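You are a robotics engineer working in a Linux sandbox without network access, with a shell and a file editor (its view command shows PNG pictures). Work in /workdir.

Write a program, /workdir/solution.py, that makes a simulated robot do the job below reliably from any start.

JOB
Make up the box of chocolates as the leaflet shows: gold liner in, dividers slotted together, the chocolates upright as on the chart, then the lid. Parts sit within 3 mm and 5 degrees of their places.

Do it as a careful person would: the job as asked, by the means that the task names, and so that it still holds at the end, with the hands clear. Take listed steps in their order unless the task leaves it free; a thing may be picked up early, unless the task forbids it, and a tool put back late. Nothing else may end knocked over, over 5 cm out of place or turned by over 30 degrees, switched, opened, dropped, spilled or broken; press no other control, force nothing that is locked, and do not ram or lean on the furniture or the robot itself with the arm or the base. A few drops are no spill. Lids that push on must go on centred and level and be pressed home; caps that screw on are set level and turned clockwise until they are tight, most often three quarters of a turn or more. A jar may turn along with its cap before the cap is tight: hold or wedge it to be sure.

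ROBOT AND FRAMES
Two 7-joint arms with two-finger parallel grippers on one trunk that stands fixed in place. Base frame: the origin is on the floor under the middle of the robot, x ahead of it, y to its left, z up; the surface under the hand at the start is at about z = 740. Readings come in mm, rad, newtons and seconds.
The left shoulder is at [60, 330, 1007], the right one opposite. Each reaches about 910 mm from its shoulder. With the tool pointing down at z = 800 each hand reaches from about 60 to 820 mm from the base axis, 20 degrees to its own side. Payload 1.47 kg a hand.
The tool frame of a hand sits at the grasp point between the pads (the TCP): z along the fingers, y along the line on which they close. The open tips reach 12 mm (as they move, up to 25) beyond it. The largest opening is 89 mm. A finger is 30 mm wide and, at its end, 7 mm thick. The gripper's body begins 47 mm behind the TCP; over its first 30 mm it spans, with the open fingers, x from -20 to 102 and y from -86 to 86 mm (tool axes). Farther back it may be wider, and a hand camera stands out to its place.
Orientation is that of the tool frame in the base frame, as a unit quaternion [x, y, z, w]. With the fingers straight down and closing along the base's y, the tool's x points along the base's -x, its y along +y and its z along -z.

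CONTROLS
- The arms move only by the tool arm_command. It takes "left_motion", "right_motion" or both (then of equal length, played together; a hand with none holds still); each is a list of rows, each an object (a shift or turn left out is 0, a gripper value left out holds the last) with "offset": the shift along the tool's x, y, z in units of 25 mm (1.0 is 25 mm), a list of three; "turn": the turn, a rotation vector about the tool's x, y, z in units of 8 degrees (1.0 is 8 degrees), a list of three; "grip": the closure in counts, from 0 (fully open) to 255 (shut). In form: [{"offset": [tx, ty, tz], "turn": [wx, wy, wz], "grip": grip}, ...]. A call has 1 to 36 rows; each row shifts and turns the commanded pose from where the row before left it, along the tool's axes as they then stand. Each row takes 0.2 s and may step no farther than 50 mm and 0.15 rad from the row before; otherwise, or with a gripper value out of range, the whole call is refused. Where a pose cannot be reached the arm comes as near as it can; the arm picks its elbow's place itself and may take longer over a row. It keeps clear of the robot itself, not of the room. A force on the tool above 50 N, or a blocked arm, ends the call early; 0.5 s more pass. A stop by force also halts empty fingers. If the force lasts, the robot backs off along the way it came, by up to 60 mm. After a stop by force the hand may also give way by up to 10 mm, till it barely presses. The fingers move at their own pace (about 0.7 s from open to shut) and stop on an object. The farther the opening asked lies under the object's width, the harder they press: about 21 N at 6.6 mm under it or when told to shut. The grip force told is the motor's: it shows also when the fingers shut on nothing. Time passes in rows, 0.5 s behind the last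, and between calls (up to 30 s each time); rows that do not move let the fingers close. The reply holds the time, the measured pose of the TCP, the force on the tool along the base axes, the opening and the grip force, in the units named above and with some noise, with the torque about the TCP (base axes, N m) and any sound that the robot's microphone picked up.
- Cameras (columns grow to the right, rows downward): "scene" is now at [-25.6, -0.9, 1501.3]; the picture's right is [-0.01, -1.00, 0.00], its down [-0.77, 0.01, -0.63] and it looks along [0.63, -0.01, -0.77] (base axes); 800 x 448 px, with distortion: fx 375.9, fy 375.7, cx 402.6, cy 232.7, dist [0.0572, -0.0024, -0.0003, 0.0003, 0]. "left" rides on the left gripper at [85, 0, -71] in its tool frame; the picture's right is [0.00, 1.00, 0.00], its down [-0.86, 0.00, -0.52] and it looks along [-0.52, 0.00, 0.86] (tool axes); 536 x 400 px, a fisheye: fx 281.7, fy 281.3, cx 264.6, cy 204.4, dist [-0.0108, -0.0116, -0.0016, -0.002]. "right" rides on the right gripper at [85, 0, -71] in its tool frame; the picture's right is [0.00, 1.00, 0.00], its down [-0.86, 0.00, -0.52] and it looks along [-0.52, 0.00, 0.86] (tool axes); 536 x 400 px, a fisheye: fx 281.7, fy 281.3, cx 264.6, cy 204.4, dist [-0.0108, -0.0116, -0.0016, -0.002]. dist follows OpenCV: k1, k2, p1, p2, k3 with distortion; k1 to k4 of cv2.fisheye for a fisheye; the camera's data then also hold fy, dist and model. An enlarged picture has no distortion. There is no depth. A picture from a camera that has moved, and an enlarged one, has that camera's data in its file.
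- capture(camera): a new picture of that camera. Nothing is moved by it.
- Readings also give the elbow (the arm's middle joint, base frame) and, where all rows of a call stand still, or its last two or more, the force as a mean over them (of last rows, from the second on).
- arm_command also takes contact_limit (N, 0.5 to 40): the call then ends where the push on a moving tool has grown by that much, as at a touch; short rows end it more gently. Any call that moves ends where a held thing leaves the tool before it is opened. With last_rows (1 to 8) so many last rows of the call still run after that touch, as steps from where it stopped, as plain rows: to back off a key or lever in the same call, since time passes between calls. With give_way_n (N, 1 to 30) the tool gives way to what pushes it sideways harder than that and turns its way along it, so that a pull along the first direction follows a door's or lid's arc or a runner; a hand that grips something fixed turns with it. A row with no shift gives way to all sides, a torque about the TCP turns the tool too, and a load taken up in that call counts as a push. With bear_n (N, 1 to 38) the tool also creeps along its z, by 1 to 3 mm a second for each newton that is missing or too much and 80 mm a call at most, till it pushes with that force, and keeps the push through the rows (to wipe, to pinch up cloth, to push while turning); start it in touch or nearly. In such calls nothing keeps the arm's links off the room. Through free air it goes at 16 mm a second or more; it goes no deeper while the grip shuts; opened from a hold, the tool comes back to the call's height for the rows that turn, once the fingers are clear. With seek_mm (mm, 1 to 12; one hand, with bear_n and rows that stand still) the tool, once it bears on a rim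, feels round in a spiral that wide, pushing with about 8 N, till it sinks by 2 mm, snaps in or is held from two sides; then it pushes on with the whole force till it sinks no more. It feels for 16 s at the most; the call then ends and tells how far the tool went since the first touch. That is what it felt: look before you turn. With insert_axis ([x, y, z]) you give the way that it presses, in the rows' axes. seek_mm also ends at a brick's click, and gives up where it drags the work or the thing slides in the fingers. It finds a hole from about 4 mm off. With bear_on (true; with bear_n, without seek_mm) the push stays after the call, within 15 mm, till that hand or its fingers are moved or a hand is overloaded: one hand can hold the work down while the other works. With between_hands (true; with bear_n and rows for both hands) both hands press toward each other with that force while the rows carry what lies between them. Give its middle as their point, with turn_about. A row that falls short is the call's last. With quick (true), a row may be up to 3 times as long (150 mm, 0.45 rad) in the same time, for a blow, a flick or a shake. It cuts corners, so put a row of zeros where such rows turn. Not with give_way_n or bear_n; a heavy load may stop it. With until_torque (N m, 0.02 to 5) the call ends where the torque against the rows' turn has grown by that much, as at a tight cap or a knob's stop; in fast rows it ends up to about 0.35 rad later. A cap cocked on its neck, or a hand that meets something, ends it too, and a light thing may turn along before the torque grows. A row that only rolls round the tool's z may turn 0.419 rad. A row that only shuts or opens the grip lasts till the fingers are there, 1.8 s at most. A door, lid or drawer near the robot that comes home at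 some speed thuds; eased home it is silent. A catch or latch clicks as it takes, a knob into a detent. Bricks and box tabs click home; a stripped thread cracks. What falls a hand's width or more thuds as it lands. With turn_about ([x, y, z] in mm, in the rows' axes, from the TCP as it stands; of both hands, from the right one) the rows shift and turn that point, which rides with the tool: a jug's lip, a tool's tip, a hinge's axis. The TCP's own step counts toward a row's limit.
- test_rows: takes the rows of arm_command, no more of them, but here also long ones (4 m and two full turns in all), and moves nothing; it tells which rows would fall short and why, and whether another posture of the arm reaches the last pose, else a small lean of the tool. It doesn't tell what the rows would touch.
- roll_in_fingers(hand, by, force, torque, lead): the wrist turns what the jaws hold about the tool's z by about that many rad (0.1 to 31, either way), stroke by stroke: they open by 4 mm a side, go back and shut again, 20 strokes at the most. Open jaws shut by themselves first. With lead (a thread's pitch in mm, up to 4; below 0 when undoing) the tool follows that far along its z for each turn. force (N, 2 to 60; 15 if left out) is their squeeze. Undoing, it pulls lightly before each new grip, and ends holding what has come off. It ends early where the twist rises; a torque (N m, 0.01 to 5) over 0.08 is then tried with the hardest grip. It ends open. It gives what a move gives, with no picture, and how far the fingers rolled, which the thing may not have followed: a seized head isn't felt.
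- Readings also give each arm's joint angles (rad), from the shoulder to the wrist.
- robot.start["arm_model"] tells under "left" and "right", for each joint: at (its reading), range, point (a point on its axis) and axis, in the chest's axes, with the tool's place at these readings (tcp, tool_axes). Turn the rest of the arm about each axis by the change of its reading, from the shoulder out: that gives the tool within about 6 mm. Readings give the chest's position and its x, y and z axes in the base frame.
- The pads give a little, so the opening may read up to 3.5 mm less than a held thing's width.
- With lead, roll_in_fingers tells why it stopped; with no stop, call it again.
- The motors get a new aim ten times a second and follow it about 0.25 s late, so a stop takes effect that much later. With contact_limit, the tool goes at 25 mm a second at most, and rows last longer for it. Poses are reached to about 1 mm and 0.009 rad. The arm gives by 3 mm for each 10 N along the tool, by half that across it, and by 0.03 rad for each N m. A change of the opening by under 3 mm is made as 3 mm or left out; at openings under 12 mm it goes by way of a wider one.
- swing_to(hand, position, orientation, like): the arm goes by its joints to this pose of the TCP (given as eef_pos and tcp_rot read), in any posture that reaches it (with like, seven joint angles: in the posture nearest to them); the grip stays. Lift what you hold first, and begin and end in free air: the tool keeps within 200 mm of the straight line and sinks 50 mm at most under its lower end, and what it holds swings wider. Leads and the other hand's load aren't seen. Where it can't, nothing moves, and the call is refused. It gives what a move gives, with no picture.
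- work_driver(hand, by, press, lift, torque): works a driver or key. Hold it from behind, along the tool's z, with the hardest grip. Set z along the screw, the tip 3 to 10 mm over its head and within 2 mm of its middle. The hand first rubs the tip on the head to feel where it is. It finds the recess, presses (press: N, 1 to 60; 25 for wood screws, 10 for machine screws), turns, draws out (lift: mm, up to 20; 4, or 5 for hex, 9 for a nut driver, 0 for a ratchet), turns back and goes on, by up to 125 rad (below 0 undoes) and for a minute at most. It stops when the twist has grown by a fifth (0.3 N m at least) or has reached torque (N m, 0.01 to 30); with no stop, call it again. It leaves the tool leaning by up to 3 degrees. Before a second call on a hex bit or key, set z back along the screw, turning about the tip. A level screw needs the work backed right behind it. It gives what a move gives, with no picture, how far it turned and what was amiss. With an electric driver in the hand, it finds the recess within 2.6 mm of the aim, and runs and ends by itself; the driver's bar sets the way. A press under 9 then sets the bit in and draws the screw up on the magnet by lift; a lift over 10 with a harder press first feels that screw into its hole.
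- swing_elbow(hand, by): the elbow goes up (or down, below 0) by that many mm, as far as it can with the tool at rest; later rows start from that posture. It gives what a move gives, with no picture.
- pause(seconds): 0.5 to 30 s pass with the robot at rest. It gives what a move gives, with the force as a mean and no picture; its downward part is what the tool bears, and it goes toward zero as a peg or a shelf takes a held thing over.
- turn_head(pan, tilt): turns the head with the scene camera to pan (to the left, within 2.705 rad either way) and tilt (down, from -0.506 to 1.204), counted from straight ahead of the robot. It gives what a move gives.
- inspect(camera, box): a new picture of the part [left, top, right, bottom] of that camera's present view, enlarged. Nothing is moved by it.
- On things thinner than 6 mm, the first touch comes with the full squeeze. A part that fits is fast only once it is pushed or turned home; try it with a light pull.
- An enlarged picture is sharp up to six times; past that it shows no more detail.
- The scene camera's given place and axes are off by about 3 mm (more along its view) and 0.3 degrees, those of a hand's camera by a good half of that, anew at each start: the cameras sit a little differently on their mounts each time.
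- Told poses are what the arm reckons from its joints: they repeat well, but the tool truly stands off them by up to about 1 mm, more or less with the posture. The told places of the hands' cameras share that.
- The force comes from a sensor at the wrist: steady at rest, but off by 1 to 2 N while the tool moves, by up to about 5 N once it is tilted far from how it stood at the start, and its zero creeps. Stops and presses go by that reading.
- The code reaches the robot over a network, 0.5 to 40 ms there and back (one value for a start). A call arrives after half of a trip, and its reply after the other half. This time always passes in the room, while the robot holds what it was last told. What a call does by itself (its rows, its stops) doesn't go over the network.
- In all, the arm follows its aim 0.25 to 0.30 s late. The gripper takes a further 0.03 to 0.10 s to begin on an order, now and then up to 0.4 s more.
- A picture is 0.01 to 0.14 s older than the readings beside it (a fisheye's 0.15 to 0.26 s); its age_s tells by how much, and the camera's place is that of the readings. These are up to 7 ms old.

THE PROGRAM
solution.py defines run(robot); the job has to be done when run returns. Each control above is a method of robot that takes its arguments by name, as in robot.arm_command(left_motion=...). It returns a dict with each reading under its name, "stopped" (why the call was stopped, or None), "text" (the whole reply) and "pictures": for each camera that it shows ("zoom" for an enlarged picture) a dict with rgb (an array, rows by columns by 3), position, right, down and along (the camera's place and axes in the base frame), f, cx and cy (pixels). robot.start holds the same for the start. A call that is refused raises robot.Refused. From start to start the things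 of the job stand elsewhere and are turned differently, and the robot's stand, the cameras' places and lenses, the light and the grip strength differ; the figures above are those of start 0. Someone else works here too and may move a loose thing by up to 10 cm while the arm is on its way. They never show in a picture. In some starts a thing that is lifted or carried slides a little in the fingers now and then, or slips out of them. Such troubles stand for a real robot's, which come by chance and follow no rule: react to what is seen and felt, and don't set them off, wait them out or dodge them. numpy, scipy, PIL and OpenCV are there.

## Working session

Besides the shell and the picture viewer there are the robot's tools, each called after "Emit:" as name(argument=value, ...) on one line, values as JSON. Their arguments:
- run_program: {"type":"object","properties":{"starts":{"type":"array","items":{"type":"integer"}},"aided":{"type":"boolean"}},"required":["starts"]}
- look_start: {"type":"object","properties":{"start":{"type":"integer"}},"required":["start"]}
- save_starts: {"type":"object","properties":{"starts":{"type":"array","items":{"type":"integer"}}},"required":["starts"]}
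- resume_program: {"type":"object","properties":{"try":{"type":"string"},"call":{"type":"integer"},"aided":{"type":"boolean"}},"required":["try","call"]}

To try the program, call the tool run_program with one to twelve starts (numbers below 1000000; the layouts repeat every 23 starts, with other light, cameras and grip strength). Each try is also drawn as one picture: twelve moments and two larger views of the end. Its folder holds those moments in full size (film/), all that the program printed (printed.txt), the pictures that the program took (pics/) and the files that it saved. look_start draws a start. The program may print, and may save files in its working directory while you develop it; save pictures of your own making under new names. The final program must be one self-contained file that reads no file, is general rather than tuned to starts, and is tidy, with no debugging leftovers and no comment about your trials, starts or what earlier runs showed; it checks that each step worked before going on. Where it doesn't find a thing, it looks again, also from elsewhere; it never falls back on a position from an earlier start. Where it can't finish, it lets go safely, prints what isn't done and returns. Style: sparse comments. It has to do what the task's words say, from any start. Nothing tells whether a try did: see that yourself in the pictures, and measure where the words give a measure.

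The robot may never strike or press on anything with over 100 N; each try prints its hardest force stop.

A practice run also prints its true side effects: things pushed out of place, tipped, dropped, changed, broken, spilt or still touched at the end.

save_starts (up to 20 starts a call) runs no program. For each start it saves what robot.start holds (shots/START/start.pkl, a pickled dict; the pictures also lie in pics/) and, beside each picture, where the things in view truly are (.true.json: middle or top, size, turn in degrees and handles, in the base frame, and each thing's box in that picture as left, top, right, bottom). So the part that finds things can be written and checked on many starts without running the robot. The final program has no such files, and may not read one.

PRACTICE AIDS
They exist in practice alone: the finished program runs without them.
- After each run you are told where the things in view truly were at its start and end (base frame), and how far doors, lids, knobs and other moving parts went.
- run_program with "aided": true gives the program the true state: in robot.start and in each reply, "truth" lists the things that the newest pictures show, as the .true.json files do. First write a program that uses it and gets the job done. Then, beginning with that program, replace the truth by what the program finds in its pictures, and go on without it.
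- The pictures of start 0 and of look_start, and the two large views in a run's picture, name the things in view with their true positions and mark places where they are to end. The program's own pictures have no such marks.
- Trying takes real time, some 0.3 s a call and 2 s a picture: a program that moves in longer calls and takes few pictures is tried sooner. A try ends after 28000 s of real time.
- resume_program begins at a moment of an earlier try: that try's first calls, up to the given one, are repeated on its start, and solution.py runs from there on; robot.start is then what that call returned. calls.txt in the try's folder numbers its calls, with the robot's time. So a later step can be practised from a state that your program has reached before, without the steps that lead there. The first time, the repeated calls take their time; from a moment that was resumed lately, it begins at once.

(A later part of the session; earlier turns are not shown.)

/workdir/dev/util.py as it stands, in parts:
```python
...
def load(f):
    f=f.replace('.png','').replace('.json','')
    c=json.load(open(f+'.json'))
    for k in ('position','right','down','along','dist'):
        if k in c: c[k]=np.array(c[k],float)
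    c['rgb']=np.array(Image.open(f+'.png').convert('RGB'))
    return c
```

```bash
cd /workdir; cat src/e_place.py; cat dev/hook.py
```

```text
# ---------------------------------------------------------------- finding, fetching and carrying things

def lifted(T, level):
    return shifted(T, max(level - T[2, 3], 0) * Z)


def room(heights, points):
    return (points[:, 2] - heights[cells(points)]).min()


class Workplace:
    """Keeps track of what lies where, and moves the arms among it."""

    def __init__(self, robot):
        self.robot = robot
        self.arms = [Arm(robot, side) for side in HANDS]
        self.box, self.liner = Thing(BOX, None, 'box'), Thing(LINER, None, 'liner')
        self.lid, self.rack = Thing(LID, None, 'lid'), Thing(RACK, None, 'rack')
        self.dividers = [Thing(shape, None, name + ' divider') for shape, name in 2 * [(LONG, 'long')] + 3 * [(SHORT, 'short')]]
        self.sweets, self.packed, self.racked, self.filled = [], [], list(self.dividers), {}
        self.head, self.head_fix, self.before = None, np.eye(4), None
        self.mishaps, self.lost_at = 0, np.array([550, 0, TABLE])
        self.survey, self.board, self.fixed = None, None, np.full(MAP.shape[:2], TABLE + 100)

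    @property
    def things(self):
        parts = [self.box, self.liner, self.lid, self.rack, *self.dividers, *self.sweets, *self.filled.values()]
        return [thing for thing in parts if thing.pose is not None]

    @property
    def base(self):
        """The part that the next one goes into."""
        return self.liner if self.liner in self.packed else self.box

    def move_base(self, T):
        change = T @ inv(self.base.pose)
        for thing in [self.box, *self.packed, *self.filled.values()]:
            thing.pose = change @ thing.pose

    def heights(self, margin, without=()):
        tops = [thing.top() for thing in self.things if not self.holder(thing) and thing not in without]
        return ndimage.maximum_filter(np.maximum.reduce([self.fixed] + tops), 2 * round(margin / CELL) + 1)

    def travel(self, arm, goal, clear=12.0):
        """Up as far as is needed, across and down; the other arm makes way."""
        for other in self.arms:
            if other is not arm and gap(goal, arm.home)[0] > 1:
                self.park(other)
        if not arm.load:
            arm.raise_elbow(140)
        heights, points = self.heights(12), arm.bulk()
        level = min(arm.tool[2, 3], goal[2, 3])
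        while True:
            start, end = lifted(arm.tool, level), lifted(goal, level)
            lack = clear - min(room(heights, apply(T, points)) for T in [start] + arm.path(start, end, arm.wrist, 12))
            if lack <= 0 or level > 1080:
                return arm.go(start, end, goal)
            level += lack + 1

    def park(self, arm):
        if gap(arm.tool, arm.home)[0] > 10:
            self.travel(arm, arm.home, 30.0)
            arm.raise_elbow(100)

    def behold(self, arm, points, far, yaw=None, aside=0.0):
        """Pictures of these points from about that far beyond the TCP, and that far to its side."""
        middle, heights = (points.min(0) + points.max(0)) / 2, self.heights(12)
        yaw = arm.outward(middle) if yaw is None else yaw
        ways = [(pitch, turn) for pitch in np.arange(0, 1.1, 0.15) for turn in np.arange(-np.pi, np.pi, np.pi / 8)]
        for pitch, turn in sorted(ways, key=lambda way: 4 * way[0] + abs(way[1])):
            for side in (1, -1):
                T = tool_down(middle, yaw + turn) @ pose(turn=pitch * Y) @ pose([0.32 * far - 62 - abs(aside) / 3, side * aside, -far])
                if arm.reaches(T) and room(heights, apply(T, arm.bulk())) > 12:
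                    self.travel(arm, T)
                    return arm.look(points)
        raise Trouble('there is no place to look from')

    def nearest(self, point):
        return min(self.arms, key=lambda arm: np.linalg.norm(arm.shoulder - point) + 100 * (arm.load is not None))

    def look_twice(self, points, far, yaw=None, aside=50):
        arm = self.nearest(points.mean(0))
        return [view for side in (1, -1) for view in self.behold(arm, points, far, yaw, side * aside)]

    def head_look(self, points):
        uv = lens(self.head, apply(inv(self.head_fix @ camera_pose(self.head)), points))
        last = np.array(self.head['rgb'].shape[1::-1]) - 1
        box = np.concatenate([np.clip(uv.min(0), 0, last - 10), np.clip(uv.max(0), 10, last)])
        picture = self.robot.inspect(camera='scene', box=box.astype(int).tolist())['pictures']['zoom']
        return View(picture, self.head_fix @ camera_pose(picture))

    def overview(self):
        for arm in self.arms:
            self.park(arm)
        return [self.head_look(corners((x0, y0, TABLE), (x1, y1, TABLE + 30)))
                for x0, x1 in ((270, 640), (600, 1040)) for y0, y1 in ((170, 590), (-190, 230), (-550, -130))]

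    def begin(self):
        """Brings the three cameras into agreement, by the fingers and by two corners of the board."""
        for arm in self.arms:
            arm.calibrate()
        self.robot.turn_head(pan=0.03 + 0.08 * np.sin(2 * self.mishaps), tilt=0.9)
        self.head = self.robot.capture(camera='scene')['pictures']['scene']
        views = self.overview()
        rough = Survey(views).find_board()
        board = pose([*rough[:2, 3], TABLE], yaw_of(rough) * Z)
        close = [view for arm in self.arms for view in self.behold(
            arm, apply(board, corners((-200, 300 * arm.sign, 0), (-40, 460 * arm.sign, 8))), 170)]
        exact, quality = fit(close, BOARD, board, [5, 5, 0.3, 0.001, 0.001, 0.008])
        self.board = exact if quality > 0.5 else board
        self.head_fix = self.board @ inv(rough)
        for view in views:
            view.move(self.head_fix)
        self.look_round(views)

    def look_round(self, views=None):
        """Finds all the parts anew."""
        survey = self.survey = Survey(views or self.overview())
        survey.furnish(self.board)
        for thing in (self.lid, self.liner):
            if thing not in self.packed and not self.holder(thing):
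                thing.pose = survey.find(thing.shape, over=[self.base] * (self.base.pose is not None))
        if self.lid not in self.packed and not self.holder(self.box):
            T = survey.find(self.base.shape, beside=[self.lid] * (self.lid.pose is not None))
            if T is not None and self.base.pose is None:
                self.box.pose = T
            elif T is not None:
                T = min((T, T @ HALF_TURN), key=lambda T: gap(T, self.base.pose)[1]) @ pose((self.base.pose - self.box.pose)[2, 3] * Z)
                if abs(apply(T, self.base.shape.corners) - self.base.outline())[:, :2].max() > 10:
                    self.move_base(T)
        if self.rack.pose is None:
            self.find_rack()
        self.sweets = [sweet for sweet in self.sweets if self.holder(sweet)]
        self.sweets += survey.find_chocolates(self.things)
        self.fixed = survey.clutter(self.things)

    def find_rack(self):
        pink = [divider for divider in self.racked if divider.shape is SHORT]
        T = self.survey.find_rack(len(pink), self.packed)
        if self.rack.pose is None and T is None:
            self.look_elsewhere(self.rack)
        elif self.rack.pose is None or T is not None and np.linalg.norm(T[:3, 3] - np.mean([d.place for d in pink], 0)) > 10:
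            self.rack.pose = T @ pose(15 * (len(pink) - 3) * Y)
        for divider, slot in zip(self.dividers, (2, 3, -1, 0, 1)):
            if divider in self.racked:
                divider.pose = self.rack.pose @ pose(30 * slot * Y)

    def look_elsewhere(self, thing):
        """Looks with the hands, from high over each half of the table, for a part that the head doesn't see."""
        for arm in self.arms:
            for ahead in (-120, 40):
                middle = apply(self.board, [ahead, 220 * arm.sign, 0])
                survey = Survey(self.behold(arm, corners(middle - 300 * (X + Y), middle + 300 * (X + Y)), 330))
                survey.ground = self.survey.ground
                thing.pose = survey.find_rack() if thing is self.rack else survey.find(thing.shape)
                if thing.pose is not None:
                    return
        raise Trouble(f"the {thing.name} doesn't show")

    def scan(self, views, middle, reach):
        """The chocolates that a hand's pictures show within reach (x, y) of a point."""
        heights, eye, fits = self.heights(6, self.sweets), np.mean([view.place for view in views], 0), []
        for x in np.arange(-reach[0], reach[0] + 1, 15):
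            for y in np.arange(-reach[1], reach[1] + 1, 15):
                point = middle + [x, y, 0]
                point[2] = min(heights[cells(point)], TABLE + 36) + HEIGHT / 2
                fits.append(fit_chocolate(views, point, [4, 4, 4], count=80))
        return distinct([fit_chocolate(views, sweet.place, [2, 2, 3]) for sweet in distinct(fits, 1.2, eye)], 2.6, eye)

    def holder(self, thing):
        return next((arm for arm in self.arms if arm.load is thing), None)

    def recover(self):
        """Draws the hands back, with what they still hold, and looks at the table again."""
        for arm in self.arms:
            arm.play([row(), row()], watch=False)
            if arm.load and not arm.holds():
                self.lost_at, arm.load.pose, arm.load = arm.load.middle, None, None
            if not arm.load:
                arm.grip(max(arm.opening + 3, 13))
            arm.go(lifted(arm.tool, min(arm.tool[2, 3] + 50, 850)))
        if self.board is not None:
            self.look_round()

    def covers(self, thing):
        """The things near one that may hide some of it."""
        return [(other.shape, other.pose, 0.3) for other in self.things
                if other is not thing and not self.holder(other) and np.linalg.norm(other.place - thing.place) < 170]

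    def ground_under(self, thing):
        return self.survey.ground[cells(apply(thing.pose, skin([(thing.shape.lo - 3, thing.shape.hi + 3)], 5.0)))]

    def is_level(self, thing):
        """Whether a thing rests on even ground."""
        ground = self.ground_under(thing)
        return np.ptp(ground) < 1 and thing.place[2] + thing.shape.lo[2] < ground.max() + 6

    def locate(self, thing, views, unsure):
        """Fits a loose thing to a hand's pictures, starting within about `unsure` mm of it."""
        level = self.is_level(thing)
        if thing.shape is SWEET:
            found = fit_chocolate(views, thing.place, [unsure, unsure, 0.7 if level else 2.0])
            if found.quality < 2.0:
                raise Trouble('a chocolate is not where it was')
            thing.pose, thing.kind = found.pose, found.kind
            lowest = self.ground_under(thing).min() + HEIGHT / 2
            sunk = views[-1].at_height(views[-1].project(thing.place), lowest)
            if thing.tilt < 0.8 and self.is_level(thing):
                thing.pose = fit_chocolate(views, sunk, [1, 1, 0.05], Z, 0.01).pose
            elif thing.place[2] < lowest:
                thing.pose = fit_chocolate(views, sunk, [1, 1, 0.05], thing.pose[:3, 2], 0.1).pose
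            return
        if thing in self.dividers:
            spread = [1.5 * unsure, unsure, 0.3, 0.02, 0.003, 0.006 * unsure] if thing.tilt < 0.05 else [1.5, 1, 1, 0.05, 0.008, 0.008]
        else:
            spread = [unsure, unsure] + ([1.0, 0.003, 0.003] if level else [1.5, 0.02, 0.02]) + [0.01 * unsure]
        T, quality = sure_fit(views, thing.shape, thing.pose, spread, self.covers(thing))
        if quality < 0.8 and thing not in self.dividers:
            askew = sure_fit(views, thing.shape, thing.pose, [3, 3, 3, 0.04, 0.04, 0.03], self.covers(thing))
            T, quality = max((T, quality), askew, key=lambda result: result[1])
        if quality < 0.65:
            raise Trouble(f'the {thing.name} is not where it was')
        if thing in self.racked:
            change = turned(pose((T - thing.pose)[:3, 3] * [1, 1, 0]), yaw_of(T @ inv(thing.pose)) * Z, T[:3, 3])
            for other in [self.rack, *self.racked]:
                other.pose = change @ other.pose
        thing.pose = T

    def whim(self, grasp):
        """After repeated mishaps other grasps get their turn."""
        return max(self.mishaps - 1, 0) * np.sin(2.4 * self.mishaps + 2 * yaw_of(grasp.tool) + grasp.tool[:2, 3].sum() / 30)

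    def choose(self, thing):
        """The best grasp that an arm reaches with room to spare."""
        if thing.shape is SWEET:
            grasps = sweet_grasps(thing, self.is_level(thing) and thing.tilt < 0.1)
        else:
            grasps = {BOX: wall_grasps, LINER: wall_grasps, LID: bow_grasps}.get(thing.shape, strip_grasps)(thing)
        options = []
        for grasp in grasps:
            for arm in self.arms:
                stretch = max(arm.stretch(grasp.tool), arm.stretch(shifted(grasp.tool, 45 * Z)))
                if stretch < 632 and arm.reaches(grasp.tool):
                    cost = grasp.cost + 0.3 * abs(arm.split(grasp.tool)[6]) + stretch / 400 + max(stretch - 610, 0) / 40
                    cost += self.whim(grasp) - 0.4 * (gap(arm.tool, grasp.tool)[0] < 200)
                    options.append((cost, len(options), arm, grasp))
        tight, wide = self.heights(2, [thing]), self.heights(8, [thing])
        best = (np.inf, None, None)
        for cost, _, arm, grasp in sorted(options):
            if cost > best[0]:
                break
            points = apply(grasp.tool, hand_points(grasp.opening))
            cost += 1.5 * (room(wide, points) < 0.5 - grasp.sink)
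            if cost < best[0] and room(tight, points) > 0.5 - grasp.sink:
                best = (cost, arm, grasp)
        if best[1] is None:
            raise Trouble(f'no hand can take the {thing.name}')
        best[2].arm = best[1]
        return best[2]

    def pick(self, thing):
        """Looks at a thing, takes it and lifts it; returns the grasp."""
        if self.holder(thing):
            return self.holder(thing).grasp
        if thing.pose is None:
            self.look_elsewhere(thing)
        grasp = self.choose(thing)
        far, aside = (75, 60) if thing.shape is SWEET or thing in self.dividers else (120, 0)
        views = self.behold(grasp.arm, thing.outline(16), far, yaw_of(grasp.tool), aside)
        self.locate(thing, views, 3.0)
        grasp = self.choose(thing)
        for _ in range(4):
            arm, above = grasp.arm, shifted(grasp.tool, 45 * Z)
            arm.grip(grasp.opening)
            self.travel(arm, above)
            latest = arm.look(thing.outline(16 if thing.shape is SWEET else 6))
            before = thing.pose
            self.locate(thing, latest, 1.5)
            if np.linalg.norm(thing.place - before[:3, 3]) < 7:
                self.locate(thing, views + latest, 1.0)
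            grasp = self.choose(thing)
            distance, turn = gap(shifted(grasp.tool, 45 * Z), above)
            if grasp.arm is arm and distance < 8 and turn < 0.3:
                break
        arm = grasp.arm
        arm.grip(grasp.opening)
        self.travel(arm, shifted(grasp.tool, 25 * Z), 0.0)
        arm.trim(shifted(grasp.tool, 25 * Z), 0.7)
        touched = arm.feel(-Z, arm.tool[2, 3] - grasp.tool[2, 3] + 2 * grasp.sink, 2.5 if grasp.sink else 5.0)
        if arm.tool[2, 3] - grasp.tool[2, 3] > 2.5:
            raise Trouble(f'the fingers met something at the {thing.name}')
        if touched and grasp.sink:
            arm.play([row()] * 4 + [{'grip': 255}, row()], bear_n=4)
        self.close_on(arm, thing, grasp)
        arm.go(shifted(arm.tool, 20 * Z))
        return grasp

    def close_on(self, arm, thing, grasp):
        self.racked = [divider for divider in self.racked if divider is not thing]
        arm.grip(grasp.asked)
        least = 1.0 if thing in self.dividers else max(0.5 * grasp.width, grasp.asked + 1)
        if not least < arm.opening < 1.1 * grasp.width + 1.5 + grasp.sink:
            raise Trouble(f'the {thing.name} is not in the fingers')
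        miss = inv(arm.tool) @ grasp.tool
        arm.hold = pose(miss[:3, 3] * [1, 0, 1], rotvec(miss) * Y) @ inv(grasp.tool) @ thing.pose
        arm.load, arm.grasp, arm.width = thing, grasp, arm.opening

    def let_go(self, arm, opening=13):
        arm.load = None
        arm.grip(max(arm.opening + 7, opening))
        arm.go(shifted(arm.tool, 40 * Z))

    def see_load(self, arm, views):
        """Finds how the load sits in the fingers; it may have slid."""
        thing = arm.load
        for view in views:
            view.screens = view.screens[:1]
        if thing.shape is SWEET:
            found = fit_chocolate(views, thing.place, [0.15, 0.15, 1.5], thing.pose[:3, 2], 0.03)
            T = found.pose if found.quality > 1.5 else thing.pose
        else:
            spread = [1.5, 0.4, 1.0, 0.04, 0.02, 0.008]
            if thing in self.dividers:
                spread = [3.0, 0.15, 1.0, 0.002, 0.005, 0.002] if arm.opening < 6 else [1.5, 0.2, 0.7, 0.04, 0.02, 0.002]
            T, quality = sure_fit(views, thing.shape, thing.pose, spread, (), arm.tool @ pose(20 * Z))
            if quality < 0.45:
                raise Trouble(f"the {thing.name} doesn't show in the fingers")
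        thing.pose, arm.hold = T, inv(arm.tool) @ T

    def see_base(self, views, unsure=1.0):
        base = self.base
        tilt = [min(unsure, 1.0), 0.002, 0.002] if self.is_level(self.box) else [1.0, 0.01, 0.01]
        T, quality = sure_fit(views, base.shape, base.pose, [unsure, unsure, *tilt, 0.01 * unsure], self.covers(base))
        if quality < 0.65:
            raise Trouble('the box is not where it was')
        self.move_base(T)

    def free_spots(self, size, without):
        """Points of the map with even, empty ground that far round them (x, y)."""
        heights, window = self.heights(0, [without]), (np.array(size) // CELL * 2 + 1).astype(int)
        even = ndimage.maximum_filter(heights, window) - ndimage.minimum_filter(self.survey.ground, window) < 0.5
        spots = np.dstack([MAP[..., :2], self.survey.ground])[::3, ::3][even[::3, ::3]]
        return spots, np.max([np.linalg.norm((spots - arm.shoulder)[:, :2], axis=1) for arm in self.arms], 0)


# ======== dev hooks
import sys, pickle, time, json, glob, os, traceback
np.set_printoptions(precision=2, suppress=True, linewidth=220)
NOW = {'t': 0, 'n': 0, 'fits': []}
_read = Arm.read
def _r(self, reply):
    _read(self, reply); self.reply = reply; NOW['t'] = reply['time_s']
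    if reply.get('stopped'): log('   stop', self.side, reply['stopped'][:110], self.tool[:3, 3], 'F', self.force, 'w', self.opening)
Arm.read = _r
def log(*a):
    print('%5.0f' % NOW['t'], *[show(x) if isinstance(x, np.ndarray) and x.shape == (4, 4) else round(float(x), 2) if isinstance(x, (float, np.floating)) else x for x in a])
def keep(name, obj):
    pickle.dump(obj, open(name + '.pkl', 'wb'))
def vdump(v):
    return dict(rgb=v.rgb.astype(np.uint8), f=v.f, centre=v.centre, T=v.T, screens=[(s.blocks, p) for s, p in v.screens])
def show(T):
    return '%s %s' % (np.round(T[:3, 3], 2), np.round(np.degrees(rotvec(T)), 2))
def sname(shape):
    return next((k for k, v in globals().items() if v is shape), None)
def truth():
    layout = int(os.getcwd().split('start')[-1].split('_')[0].split('/')[0]) % 23
    seen = {}
    for f in glob.glob(f'/workdir/shots/{layout}/pics/*.true.json'):
        for t in json.load(open(f))['things']: seen[(t['name'], tuple(t['centre']))] = t
    return [seen[k] for k in sorted(seen)]
_fit, _fitc = sure_fit, fit_chocolate
def dump(**k):
    NOW['n'] += 1
    os.makedirs('fits', exist_ok=True)
    for v in k['views']:
        v['rgb'] = cv2.imencode('.jpg', v['rgb'], [cv2.IMWRITE_JPEG_QUALITY, 97, cv2.IMWRITE_JPEG_SAMPLING_FACTOR, cv2.IMWRITE_JPEG_SAMPLING_FACTOR_444])[1]
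    keep('fits/%d' % NOW['n'], k)
    return '#%d' % NOW['n']
def sure_fit(views, shape, T, spread, others=(), pivot=None):
    r = _fit(views, shape, T, spread, others, pivot)
    who = sys._getframe(1).f_code.co_name
    if sname(shape) and who not in ('find', 'find_board'):
        n = dump(views=[vdump(v) for v in views], shape=sname(shape), T=T, spread=spread, pivot=pivot, others=[(sname(s) or s.blocks, p, m) for s, p, m in others], result=r)
        log('   fit', n, who, sname(shape), inv(T) @ r[0] if pivot is None else inv(pivot) @ r[0] @ inv(T) @ pivot, 'q', r[1])
    return r
def fit_chocolate(views, centre, spread, axis=None, lean=0.2, count=700):
    r = _fitc(views, centre, spread, axis, lean, count)
    who = sys._getframe(1).f_code.co_name
    if who not in ('find_chocolates', 'scan', '<listcomp>') and not (who == 'take_stock' and NOW.get('stock') is views):
        NOW['stock'] = views
        n = dump(views=[vdump(v) for v in views], shape='SWEET', T=np.array(centre), spread=spread, axis=axis, lean=lean, result=(r.pose, r.quality))
        log('   fit', n, who, r.kind, r.place, r.place - centre, 'tilt %.0f' % np.degrees(r.tilt), 'q', r.quality)
    return r
def _note(self, *a):
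    log(' ', *a)
    if a[0] == 'TROUBLE':
        NOW['troubles'] = NOW.get('troubles', 0) + 1
        if NOW['troubles'] > NOW.get('limit', 11): raise RuntimeError('too many troubles')
Job.note = _note
def wrap(cls, name, after=None):
    f = getattr(cls, name)
    def g(self, *a, **k):
        if after is None: log(name, *[x.name for x in a if isinstance(x, Thing)], *[x.place for x in a if isinstance(x, Thing) and x.pose is not None])
        r = f(self, *a, **k)
        if after: after(self, r, *a)
        return r
    setattr(cls, name, g)
_strip = fit_strip
def fit_strip(views, shape, line, others, taken):
    t0 = time.time(); r = _strip(views, shape, line, others, taken)
    log('   fit', dump(views=[vdump(v) for v in views], shape=sname(shape), line=line, taken=taken, truth=NOW.get('truth'), others=[(sname(s) or s.blocks, p, m) for s, p, m in others], result=r), 'strip', '%.0f s' % (time.time() - t0))
    return r
for _n in ('hand_over', 'lay_down', 'lift_out', 'take_stock', 'search', 'look_elsewhere', 'station_box', 'fit_liner', 'fit_divider', 'pack_chocolate', 'set_aside', 'fit_lid'): wrap(Job, _n)
wrap(Job, 'look_round', lambda s, r, *a: log('look_round', len(s.sweets), 'box', s.box.pose, 'board', s.board))
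wrap(Job, 'pick', lambda s, g, *a: log('  picked', g.arm.side, 'w', g.arm.opening, 'N', g.arm.squeeze, 'split', g.arm.split(g.tool)[3:], 'stretch %.0f' % g.arm.stretch(g.tool), 'turn', g.turn))
def _kept(s, r, *a):
    NOW['sv'] = NOW.get('sv', 0) + 1
    keep('survey%d' % NOW['sv'], dict(views=[vdump(v) for v in s.survey.views], board=s.board, before=s.before and ([vdump(v) for v in s.before[0].views], sname(s.before[1].shape), s.before[1].pose), things=[(t.name, t.pose, t in s.packed) for t in s.things]))
wrap(Job, 'look_round', _kept)
_trim = Arm.trim
def trim(self, goal, *a, **k):
    t = NOW['t']; r = _trim(self, goal, *a, **k)
    if NOW['t'] - t > 5 or not r: log('   trim', r, '%.0fs' % (NOW['t'] - t), goal[:3, 3] - self.tool[:3, 3], 1000 * rotvec(goal @ inv(self.tool)))
    return r
Arm.trim = trim
_raise = Arm.raise_elbow
def raise_elbow(self, sway):
    e, t, T = self.elbow, NOW['t'], self.tool; _raise(self, sway)
    if NOW['t'] > t: log('   elbow', self.side, e, self.elbow, '%.1fs' % (NOW['t'] - t), gap(T, self.tool)[0], self.reply[self.side + '_joint angles'])
Arm.raise_elbow = raise_elbow
_scan = Job.scan
def scan(self, views, middle, reach):
    t0 = time.time(); r = _scan(self, views, middle, reach)
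    n = dump(views=[vdump(v) for v in views], shape='SCAN', middle=middle, reach=reach, truth=NOW.get('truth'))
    log('   scan', n, '%.0f s' % (time.time() - t0), [(s.kind, s.place.round().tolist(), round(np.degrees(s.tilt)), round(float(s.quality), 1)) for s in r if self.cell_of(s, 3) is None])
    return r
Job.scan = scan
_look = Arm.look
def look(self, points):
    before = self.tool; r = _look(self, points)
    if NOW.get('v'): log('      look', inv(before) @ r[0].tool, inv(before) @ r[-1].tool, len(r))
    return r
Arm.look = look
_run = run
def run(robot):
    sys.stdout = open('log.txt', 'w', buffering=1)
    inspect = robot.inspect
    def looked(**k):
        r = inspect(**k); NOW['truth'] = r.get('truth'); return r
    robot.inspect = looked
    t0 = time.time()
    try:
        _run(robot)
    except Exception:
        traceback.print_exc(file=sys.stdout)
    log('end, real %.0f s' % (time.time() - t0))
```

```bash
cd /workdir; cat dev/sm.sh dev/lg.sh; grep -n "TROUBLE" runs/036_start120/log.txt | head -3; awk 'NR>=1' runs/036_start120/log.txt | tail -60 | cut -c1-220
```

```text
#!/bin/bash
# sm.sh RUNPREFIX : summary
for d in /workdir/runs/$1*; do echo "== ${d##*/} lowered $(grep -c lowered $d/log.txt) aside $(grep -c set_aside $d/log.txt) $(tail -1 $d/log.txt)"; grep "TROUBLE\|Error\|made up\|Not done\|DROP\|  drag\|hand_over$\|lay_down\|lift_out\|search$\|look_elsewhere" $d/log.txt | cut -c1-110; done
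#!/bin/bash
# lg.sh RUNDIR-prefix [from-pattern] : log without fits
for d in /workdir/runs/$1*; do echo "== $d"; sed -n "/${2:-.}/,\$p" $d/log.txt | grep -v "^ *File\|^    [ ~^]*$\|${3:-fit #}" | sed 's/stopped in row \([0-9]*\) ([a-z]* hand): the force on the tool changed by as much as was asked; the commanded[^[]*/touch \1 /' | cut -c1-170; done
115:  394   TROUBLE the left arm fell short
123:  428   TROUBLE the left arm fell short
131:  459   TROUBLE the left arm fell short
  941    fit #128 locate raspberry [590.54 310.93 758.5 ] [-0.41  0.64  0.  ] tilt 0 q 3.34
  944    fit #129 locate raspberry [590.64 311.4  758.43] [ 0.1   0.48 -0.07] tilt 3 q 3.6
  944    fit #130 locate raspberry [590.43 311.38 758.49] [-0.25 -0.04 -0.01] tilt 0 q 3.57
  944    fit #131 locate raspberry [590.11 311.27 757.63] [-0.31 -0.11 -0.86] tilt 2 q 3.55
  944    fit #132 locate raspberry [590.44 311.19 758.48] [-0.14 -0.34 -0.01] tilt 0 q 3.41
  952   picked left w 26.9 N 5.3 split [ 0.   -0.    0.    0.56] stretch 455 turn None
  956    fit #133 see_base LINER [ 0.25 -0.51 -0.15] [-0.   -0.06 -0.39] q 0.97
  956    fit #134 see_load None [474.6   61.92 789.47] [-0.08 -0.03 -0.91] tilt 1 q 2.64
  961   release [ 0.04  0.64 11.13] [-1.01  1.22 89.88]
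  963    fit #135 pack_chocolate raspberry [475.01  61.32 755.94] [ 0.33 -0.68  0.  ] tilt 0 q 3.33
  963   landed [ 0.33 -0.68  0.  ] [-0.03  0.18  0.  ] raspberry 3.33
  963 pack_chocolate chocolate [776.8   55.15 760.64]
  965   TROUBLE the left arm fell short
Traceback (most recent call last):
  File "solution.py", line 1874, in attempt
    return step(*arguments)
  File "solution.py", line 1856, in next_chocolate
    self.pack_chocolate(sweet)
    ~~~~~~~~~~~~~~~~~~~^^^^^^^
  File "solution.py", line 1971, in g
    r = f(self, *a, **k)
  File "solution.py", line 1702, in pack_chocolate
    grasp = self.pick(sweet)
  File "solution.py", line 1971, in g
    r = f(self, *a, **k)
  File "solution.py", line 1363, in pick
    views = self.behold(grasp.arm, thing.outline(16), far, yaw_of(grasp.tool), aside)
  File "solution.py", line 1168, in behold
    self.travel(arm, T)
    ~~~~~~~~~~~^^^^^^^^
  File "solution.py", line 1151, in travel
    return arm.go(start, end, goal)
           ~~~~~~^^^^^^^^^^^^^^^^^^
  File "solution.py", line 937, in go
    raise Trouble(f'the {self.side} arm fell short')
<run_path>.Trouble: the left arm fell short

During handling of the above exception, another exception occurred:

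Traceback (most recent call last):
  File "solution.py", line 2020, in run
    _run(robot)
    ~~~~^^^^^^^
  File "solution.py", line 1910, in run
    Job(robot).work()
    ~~~~~~~~~~~~~~~^^
  File "solution.py", line 1899, in work
    steps[0][1](*steps[0][2:])
    ~~~~~~~~~~~^^^^^^^^^^^^^^^
  File "solution.py", line 1860, in pack_chocolates
    self.attempt(self.next_chocolate)
    ~~~~~~~~~~~~^^^^^^^^^^^^^^^^^^^^^
  File "solution.py", line 1876, in attempt
    self.note('TROUBLE', trouble)
    ~~~~~~~~~^^^^^^^^^^^^^^^^^^^^
  File "solution.py", line 1965, in _note
    if NOW['troubles'] > NOW.get('limit', 11): raise RuntimeError('too many troubles')
                                               ^^^^^^^^^^^^^^^^^^^^^^^^^^^^^^^^^^^^^^^
RuntimeError: too many troubles
  965 end, real 782 s
```

```bash
cd /workdir; dev/lg.sh 036_start120 "^  3[6-9]" | head -90; tail -12 runs/036_start120/calls.txt | cut -c1-400
```

```text
== /workdir/runs/036_start120
  361   picked left w 26.5 N 11.1 split [-0.34 -1.05  0.    0.  ] stretch 210 turn -1.6
  361 set_aside
  370 pack_chocolate chocolate [445.95 203.91 750.5 ]
  384   picked left w 26.5 N 6.7 split [ 0.   -0.    0.    0.06] stretch 333 turn None
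  390   release [-0.12  0.66 11.43] [ 0.73 -0.57 89.91]
  392   landed [ 0.27  0.63 -0.  ] [ 0.28 -0.03  0.  ] green tea 5.01
  392 pack_chocolate chocolate [722.47  33.16 760.34]
  394   TROUBLE the left arm fell short
  405    elbow left [  26.1  488.  1257.1] [  50.   411.8 1293.1] 1.2s 1.01 [-2.335, 0.29, 1.909, 2.028, 2.847, -1.225, -2.777]
  405 look_round 11 box [433.56  -0.84 739.6 ] [-0.22  0.08 90.01] board [695.45  79.45 740.07] [-0.01  0.01 -0.01]
  405 take_stock
  415   stock 9 green tea [ 0.51 -0.57 -0.  ] 0.26 4.92
  415 pack_chocolate chocolate [721.47  33.04 760.35]
  428   TROUBLE the left arm fell short
  438    elbow left [  26.  479. 1263.] [  59.1  393.  1298. ] 1.2s 0.51 [-2.47, 0.202, 1.958, 2.021, 2.939, -1.21, -2.899]
  438 look_round 11 box [434.77  -0.51 740.59] [-0.89  0.19 90.44] board [695.45  79.45 740.07] [-0.01  0.01 -0.01]
  438 take_stock
  448   stock 9 green tea [ 0.08  0.43 -0.02] 0.43 4.95
  448 pack_chocolate chocolate [721.61  33.14 760.31]
  459   TROUBLE the left arm fell short
  469    elbow left [  29.2  478.2 1263.9] [  62.9  390.8 1298. ] 1.2s 0.14 [-2.463, 0.187, 1.937, 2.016, 2.955, -1.201, -2.92]
  469 look_round 11 box [434.39  -0.46 739.93] [-0.64  0.1  90.4 ] board [695.45  79.45 740.07] [-0.01  0.01 -0.01]
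  469 take_stock
  486    scan #73 25 s []
  486   stock 9 green tea [-0.09 -0.18 -0.  ] 0.18 4.96
  486 pack_chocolate chocolate [612.57 248.18 758.67]
  525   picked left w 26.9 N 8.0 split [ 0.   -0.    0.    0.15] stretch 484 turn None
  535    trim True 6s [ 0.28 -0.39  0.26] [ 3.89 -0.96 -2.  ]
  537   release [-0.28 -0.13 11.43] [-2.45  1.17 89.81]
  540   landed [-0.27  0.84 -0.01] [ 0.05 -0.21  0.  ] gold foil 3.58
  540 pack_chocolate chocolate [721.34  33.16 760.72]
  542   TROUBLE the left arm fell short
  553    elbow left [  25.  494. 1253.] [  59.9  394.1 1297.9] 1.3s 0.81 [-2.447, 0.206, 1.948, 2.023, 2.934, -1.208, -2.883]
  553 look_round 10 box [433.86  -0.69 739.95] [-0.34  0.27 90.1 ] board [695.45  79.45 740.07] [-0.01  0.01 -0.01]
  553 take_stock
  562   stock 9 green tea [-0.01  0.21 -0.01] 0.24 4.83
  562   stock 4 gold foil [-0.05  1.06 -0.  ] 0.35 3.26
  562 pack_chocolate chocolate [721.12  33.15 760.75]
  573   TROUBLE the left arm fell short
  584    elbow left [  28.9  480.  1261.8] [  62.9  391.9 1298.2] 1.3s 0.22 [-2.443, 0.192, 1.929, 2.011, 2.948, -1.203, -2.92]
  584 look_round 10 box [434.32  -0.64 740.02] [-0.32  0.18 90.44] board [695.45  79.45 740.07] [-0.01  0.01 -0.01]
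  584 take_stock
  593   stock 9 green tea [-0.4   0.73  0.  ] 0.1 4.73
  593   stock 4 gold foil [-0.13  1.06  0.01] 0.08 3.18
  593 pack_chocolate chocolate [721.11  33.14 760.9 ]
  604   TROUBLE the left arm fell short
  615    elbow left [  28.9  472.8 1266.1] [  74.1  368.9 1302.1] 1.5s 0.83 [-2.812, 0.106, 2.222, 2.011, 3.044, -1.197, -3.026]
  615 look_round 10 box [434.5   -1.   739.82] [-0.48  0.2  90.37] board [695.45  79.45 740.07] [-0.01  0.01 -0.01]
  615 take_stock
  632    scan #89 24 s []
  632   stock 9 green tea [ 0.15  0.52 -0.01] 0.23 4.86
  632   stock 4 gold foil [-0.02  0.73  0.01] 0.46 3.41
  632 pack_chocolate chocolate [721.53  33.12 760.29]
  659   TROUBLE the left arm fell short
  670    elbow left [  22.7  530.  1224.9] [  68.   378.  1301.1] 1.5s 0.24 [-2.634, 0.141, 2.068, 2.019, 3.009, -1.194, -2.988]
  670 look_round 10 box [434.4   -0.74 739.66] [-0.47  0.17 90.39] board [695.45  79.45 740.07] [-0.01  0.01 -0.01]
  670 take_stock
  687    scan #92 24 s [('green tea', [394.0, 20.0, 764.0], 13, 3.9)]
  687   stock 9 green tea [-0.17  0.18 -0.01] 0.13 4.82
  687   stock 4 gold foil [-0.17  0.87 -0.  ] 0.4 3.34
  687 pack_chocolate chocolate [721.39  33.09 760.52]
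  721   picked right w 26.9 N 8.6 split [ 0.14 -0.24  0.    0.02] stretch 614 turn 0.0
  721 set_aside
  728 pack_chocolate chocolate [625.58   6.61 758.59]
  741   picked right w 26.5 N 5.9 split [ 0.   -0.    0.   -0.01] stretch 584 turn None
  752   release [ 0.27 -0.34 11.95] [-2.01  1.15 89.5 ]
  754   landed [-0.14 -0.09  0.  ] [0.24 0.1  0.  ] gold foil 3.61
  754 pack_chocolate chocolate [776.51  55.08 761.03]
  762   TROUBLE the left arm fell short
  772    elbow left [  27.   474.9 1264.9] [  67.9  377.1 1301. ] 1.4s 0.55 [-2.669, 0.14, 2.108, 2.021, 3.007, -1.194, -2.979]
  772 look_round 9 box [434.21  -0.13 740.26] [-0.4   0.04 90.41] board [695.45  79.45 740.07] [-0.01  0.01 -0.01]
  772 take_stock
  783   stock 9 green tea [0.49 0.69 0.01] 0.29 5.08
  783   stock 7 gold foil [-0.25  0.56  0.  ] 0.38 3.68
  783   stock 4 gold foil [-0.09  0.77 -0.01] 0.47 3.31
  783 pack_chocolate chocolate [776.45  55.08 761.04]
  794   TROUBLE the left arm fell short
  806    elbow left [  26.8  475.9 1264.1] [  74.2  370.1 1301.9] 1.4s 0.52 [-2.793, 0.106, 2.197, 2.014, 3.049, -1.192, -3.035]
  806 look_round 9 box [434.67  -0.44 740.62] [-0.37 -0.06 90.41] board [695.45  79.45 740.07] [-0.01  0.01 -0.01]
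  806 take_stock
  815   stock 9 green tea [ 0.42  0.69 -0.  ] 0.23 4.94
  815   stock 7 gold foil [-0.24 -0.09 -0.  ] 0.03 3.8
  815   stock 4 gold foil [-0.15  0.99 -0.  ] 0.21 3.27
  815 pack_chocolate chocolate [513.44 350.61 750.82]
  824    elbow right [-109.9 -535.1 1140.9] [-104. -381. 1250.] 1.3s 0.7 [-3.018, 0.754, 2.532, 2.454, -0.414, 1.36, 0.412]
  840   picked left w 26.5 N 8.5 split [ 0.   -0.14  0.   -0.04] stretch 343 turn 0.0
  840 set_aside
  846 pack_chocolate chocolate [422.1  221.37 750.5 ]
  861   picked left w 26.5 N 6.0 split [ 0.   -0.    0.    0.03] stretch 308 turn None
654 952.5 s arm_command
655 955.9 s arm_command
656 956.0 s inspect
657 956.0 s inspect
658 956.3 s inspect
659 957.5 s arm_command
660 958.9 s arm_command
661 960.8 s arm_command
662 962.0 s arm_command
663 963.2 s arm_command
664 963.2 s inspect
665 965.0 s arm_command
```

```bash
cd /workdir; grep -h "elbow" runs/036*/log.txt | cut -c1-200 | awk 'NR%4==0' | head -30; python3 - <<'E'
import pickle
s=pickle.load(open('/workdir/shots/0/start.pkl','rb'))
print(s['arm_model']['left']['range'], s['arm_model']['right']['range'])
E
```

```text
  398    elbow left [-118.2  489.  1185. ] [-103.   386.  1248.8] 1.2s 0.37 [-2.99, 0.756, 2.512, 2.45, -0.429, 1.367, 0.428]
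  566    elbow left [-105.   387.  1248.1] [-101.1  373.9 1254. ] 1.0s 0.41 [-3.051, 0.735, 2.548, 2.459, -0.396, 1.347, 0.391]
  856    elbow left [-106.1  388.1 1247. ] [-103.   378.1 1252.2] 0.9s 0.0 [-3.033, 0.745, 2.532, 2.457, -0.405, 1.349, 0.393]
   22    elbow right [ -92.1 -351.  1262. ] [ -56.  -286.  1278.1] 1.2s 0.36 [-0.442, -0.602, -0.188, 2.477, -0.108, 1.26, 0.106]
  198    elbow right [-116.9 -445.  1217. ] [ -98.9 -372.  1254.9] 1.1s 0.37 [-3.06, 0.726, 2.552, 2.454, -0.384, 1.346, 0.382]
  340    elbow right [-122. -457. 1205.] [-101.9 -373.  1253.3] 1.1s 0.36 [-3.058, 0.742, 2.555, 2.463, -0.393, 1.346, 0.387]
  585    elbow right [-104.9 -387.2 1248. ] [-100.9 -377.  1252.9] 0.9s 0.81 [-3.035, 0.738, 2.539, 2.457, -0.405, 1.346, 0.396]
  843    elbow right [-105.1 -388.9 1248. ] [-101.9 -380.1 1252. ] 5.9s 0.14 [-3.025, 0.744, 2.527, 2.456, -0.408, 1.351, 0.4]
  270    elbow right [ -97.  -364.9 1258.1] [ -72.8 -318.  1273.2] 1.1s 1.15 [-0.229, -0.63, -0.356, 2.466, -0.215, 1.285, 0.208]
  405    elbow left [  26.1  488.  1257.1] [  50.   411.8 1293.1] 1.2s 1.01 [-2.335, 0.29, 1.909, 2.028, 2.847, -1.225, -2.777]
  584    elbow left [  28.9  480.  1261.8] [  62.9  391.9 1298.2] 1.3s 0.22 [-2.443, 0.192, 1.929, 2.011, 2.948, -1.203, -2.92]
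  806    elbow left [  26.8  475.9 1264.1] [  74.2  370.1 1301.9] 1.4s 0.52 [-2.793, 0.106, 2.197, 2.014, 3.049, -1.192, -3.035]
  906    elbow right [-121.  -462.  1202.8] [-107. -386. 1247.] 1.1s 0.24 [-2.997, 0.768, 2.512, 2.461, -0.433, 1.363, 0.426]
   94    elbow left [ 301.   322.1 1181.7] [ 245.1  255.1 1226.9] 1.5s 1.42 [0.265, 0.574, 0.469, 1.785, -0.298, 0.876, -0.698]
   23    elbow right [ -93.9 -354.  1260.9] [ -63.  -297.  1276.1] 1.1s 0.37 [-0.365, -0.613, -0.25, 2.475, -0.145, 1.269, 0.143]
  527    elbow right [-115.1 -415.2 1232. ] [ -53.9 -281.1 1276.9] 1.5s 0.46 [-0.473, -0.607, -0.155, 2.475, -0.098, 1.264, 0.096]
  745    elbow left [ 186.8  588.9 1081. ] [ 203.8  407.1 1256.1] 2.9s 1.37 [-0.735, 0.449, 0.841, 2.45, 1.623, 0.7, -2.759]
[[-3.05433, 3.05433], [-2.02458, 2.05949], [-3.05433, 3.05433], [-0.05236, 3.15905], [-3.05433, 3.05433], [-1.65806, 3.10669], [-3.05433, 3.05433]] [[-3.05433, 3.05433], [-2.02458, 2.05949], [-3.05433, 3.05433], [-0.05236, 3.15905], [-3.05433, 3.05433], [-1.65806, 3.10669], [-3.05433, 3.05433]]
```

```bash
cd /workdir; dev/sm.sh 036 | grep -v "fell short"; grep -n -B12 -A25 "TROUBLE a chocolate is not" runs/036_start109/log.txt | grep -v "fit #.*see_\|trim" | cut -c1-170 | head -120
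```

```text
== 036_start109 lowered 7 aside 6  1112 end, real 873 s
   54   TROUBLE the box slipped in the fingers
  718   TROUBLE the chocolate slipped in the fingers
  802   TROUBLE a chocolate is not where it was
  859   TROUBLE a chocolate is not where it was
  959 search
The box is made up.
== 036_start117 lowered 10 aside 7  1033 end, real 795 s
  269   TROUBLE the short divider doesn't sit right
  828   TROUBLE the chocolate slipped in the fingers
The box is made up.
== 036_start118 lowered 7 aside 3   743 end, real 599 s
The box is made up.
== 036_start120 lowered 6 aside 4   965 end, real 782 s
    self.note('TROUBLE', trouble)
    if NOW['troubles'] > NOW.get('limit', 11): raise RuntimeError('too many troubles')
RuntimeError: too many troubles
== 036_start121 lowered 8 aside 3   907 end, real 709 s
   52   TROUBLE the box is not in the fingers
  295   TROUBLE the short divider slipped in the fingers
The box is made up.
== 036_start122 lowered 7 aside 5  1217 end, real 891 s
   86   TROUBLE the liner slipped in the fingers
  363   TROUBLE the fingers met something at the chocolate
  420   TROUBLE a chocolate is not where it was
  460   TROUBLE the chocolate slipped in the fingers
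  534   TROUBLE a chocolate is not where it was
  598   TROUBLE a chocolate is not where it was
 1012   TROUBLE the chocolate slipped in the fingers
The box is made up.
270-  776    fit #154 locate dark [479.61 339.07 750.99] [ 0.82 -0.22  0.49] tilt 6 q 5.03
271-  776    fit #155 locate dark [479.33 339.31 750.5 ] [ 0.03  0.25 -0.  ] tilt 1 q 4.89
272-  776    fit #156 locate dark [479.38 338.8  750.82] [ 0.05 -0.52  0.32] tilt 7 q 4.97
273-  776    fit #157 locate dark [479.12 339.12 750.5 ] [-0.06  0.33  0.  ] tilt 1 q 4.75
274-  784   picked left w 26.7 N 9.7 split [ 0.   -0.    0.   -0.02] stretch 344 turn None
277-  796   release [-0.06 -0.09 11.08] [  3.08   0.39 -89.62]
278-  799    fit #160 pack_chocolate dark [391.67 -16.97 756.33] [-0.54 -0.24  0.02] tilt 0 q 3.61
279-  799   landed [-0.54 -0.24  0.02] [-0.24 -0.06  0.  ] dark 3.61
280-  799 pack_chocolate chocolate [762.31 400.75 757.9 ]
281-  802    fit #161 locate dark [767.74 412.06 759.94] [ 5.43 11.31  2.04] tilt 51 q 1.88
282:  802   TROUBLE a chocolate is not where it was
283-  813    elbow left [-120.   452.  1210.8] [-106.1  388.1 1247. ] 1.0s 0.28 [-2.983, 0.768, 2.501, 2.454, -0.436, 1.365, 0.424]
284-  813 look_round 1 box [434.36 -78.63 740.07] [-0.02  0.12 90.12] board [695.48  29.86 739.9 ] [ 0.   -0.01 -0.09]
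285-  813 take_stock
287-  822    fit #163 take_stock raspberry [ 392.26 -142.6   755.99] [-0.95 -0.2   0.01] tilt 0 q 4.06
288-  828    scan #164 28 s [('green tea', [393.0, -58.0, 762.0], 16, 4.1), ('dark', [398.0, -23.0, 771.0], 10, 3.2)]
289-  828   stock 9 green tea [-1.36  0.45  0.  ] 0.21 5.27
290-  828   stock 2 green tea [-0.57  0.4  -0.  ] 0.03 5.01
291-  828   stock 0 raspberry [-0.95 -0.2   0.01] 0.36 4.56
292-  828   stock 11 raspberry [-0.92 -0.8   0.01] 0.51 4.41
293-  828   stock 3 dark [-1.22 -0.18 -0.01] 0.35 4.36
294-  828   stock 10 white [-0.07 -0.2   0.  ] 0.11 4.29
295-  828   stock 5 strawberry [-1.28 -0.17  0.  ] 0.11 3.79
296-  828   stock 4 gold foil [-0.58  0.58 -0.01] 0.15 3.73
297-  828   stock 6 strawberry [-0.13  0.1   0.01] 0.56 3.66
298-  828   stock 7 gold foil [-1.38  0.2  -0.01] 0.07 3.33
299-  828 pack_chocolate chocolate [761.07 400.26 758.81]
300-  856    elbow left [-106.1  388.1 1247. ] [-103.   378.1 1252.2] 0.9s 0.0 [-3.033, 0.745, 2.532, 2.457, -0.405, 1.349, 0.393]
301-  859    fit #165 locate dark [767.52 412.79 759.66] [ 6.45 12.53  0.85] tilt 50 q 1.74
302:  859   TROUBLE a chocolate is not where it was
303-  869    elbow left [-117.   452.  1212.9] [-104.   390.1 1248.1] 1.1s 0.35 [-2.974, 0.759, 2.494, 2.447, -0.435, 1.368, 0.428]
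304-  869 look_round 1 box [434.87 -78.34 739.79] [-0.04  0.1  90.07] board [695.48  29.86 739.9 ] [ 0.   -0.01 -0.09]
305-  869 take_stock
307-  878    fit #167 take_stock raspberry [ 391.92 -142.49  755.98] [0.03 0.04 0.  ] tilt 0 q 4.17
308-  885    scan #168 23 s [('green tea', [395.0, -57.0, 765.0], 13, 3.8)]
309-  885   stock 9 green tea [-1.12  0.5   0.  ] 0.34 5.39
310-  885   stock 2 green tea [ 0.54  0.9  -0.01] 0.17 5.05
311-  885   stock 0 raspberry [0.03 0.04 0.  ] 0.47 4.67
312-  885   stock 10 white [-0.37  0.47 -0.  ] 0.53 4.56
313-  885   stock 11 raspberry [-0.27 -0.82  0.01] 0.24 4.5
314-  885   stock 3 dark [-0.71  0.19  0.01] 0.41 4.37
315-  885   stock 5 strawberry [-0.34 -0.1   0.02] 0.62 3.94
316-  885   stock 4 gold foil [-0.15  0.35 -0.01] 0.1 3.9
317-  885   stock 6 strawberry [0.49 0.38 0.  ] 0.39 3.73
318-  885   stock 7 gold foil [-0.79  0.18 -0.01] 0.58 3.36
319-  885 pack_chocolate chocolate [761.44 400.38 758.52]
320-  911    elbow left [-104.   390.1 1248.1] [ -98.9  375.9 1254. ] 0.9s 0.2 [-3.039, 0.728, 2.536, 2.45, -0.394, 1.347, 0.389]
321-  914    fit #169 locate dark [767.64 413.81 758.  ] [ 6.2  13.43 -0.51] tilt 39 q 2.39
322-  914    fit #170 locate dark [768.28 414.97 758.35] [ 0.66  1.34 -0.  ] tilt 0 q 3.76
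323-  917    fit #171 locate dark [767.57 414.52 758.06] [-0.71 -0.45 -0.28] tilt 1 q 3.53
324-  917    fit #172 locate dark [767.74 414.42 758.35] [ 0.08 -0.02 -0.  ] tilt 0 q 3.52
325-  917    fit #173 locate dark [767.98 414.36 759.05] [ 0.24 -0.07  0.7 ] tilt 2 q 3.59
326-  917    fit #174 locate dark [767.81 414.31 758.36] [ 0.04 -0.24  0.01] tilt 0 q 3.5
327-  927   picked left w 26.4 N 13.0 split [-0.07 -0.12  0.   -0.64] stretch 610 turn 0.0
```

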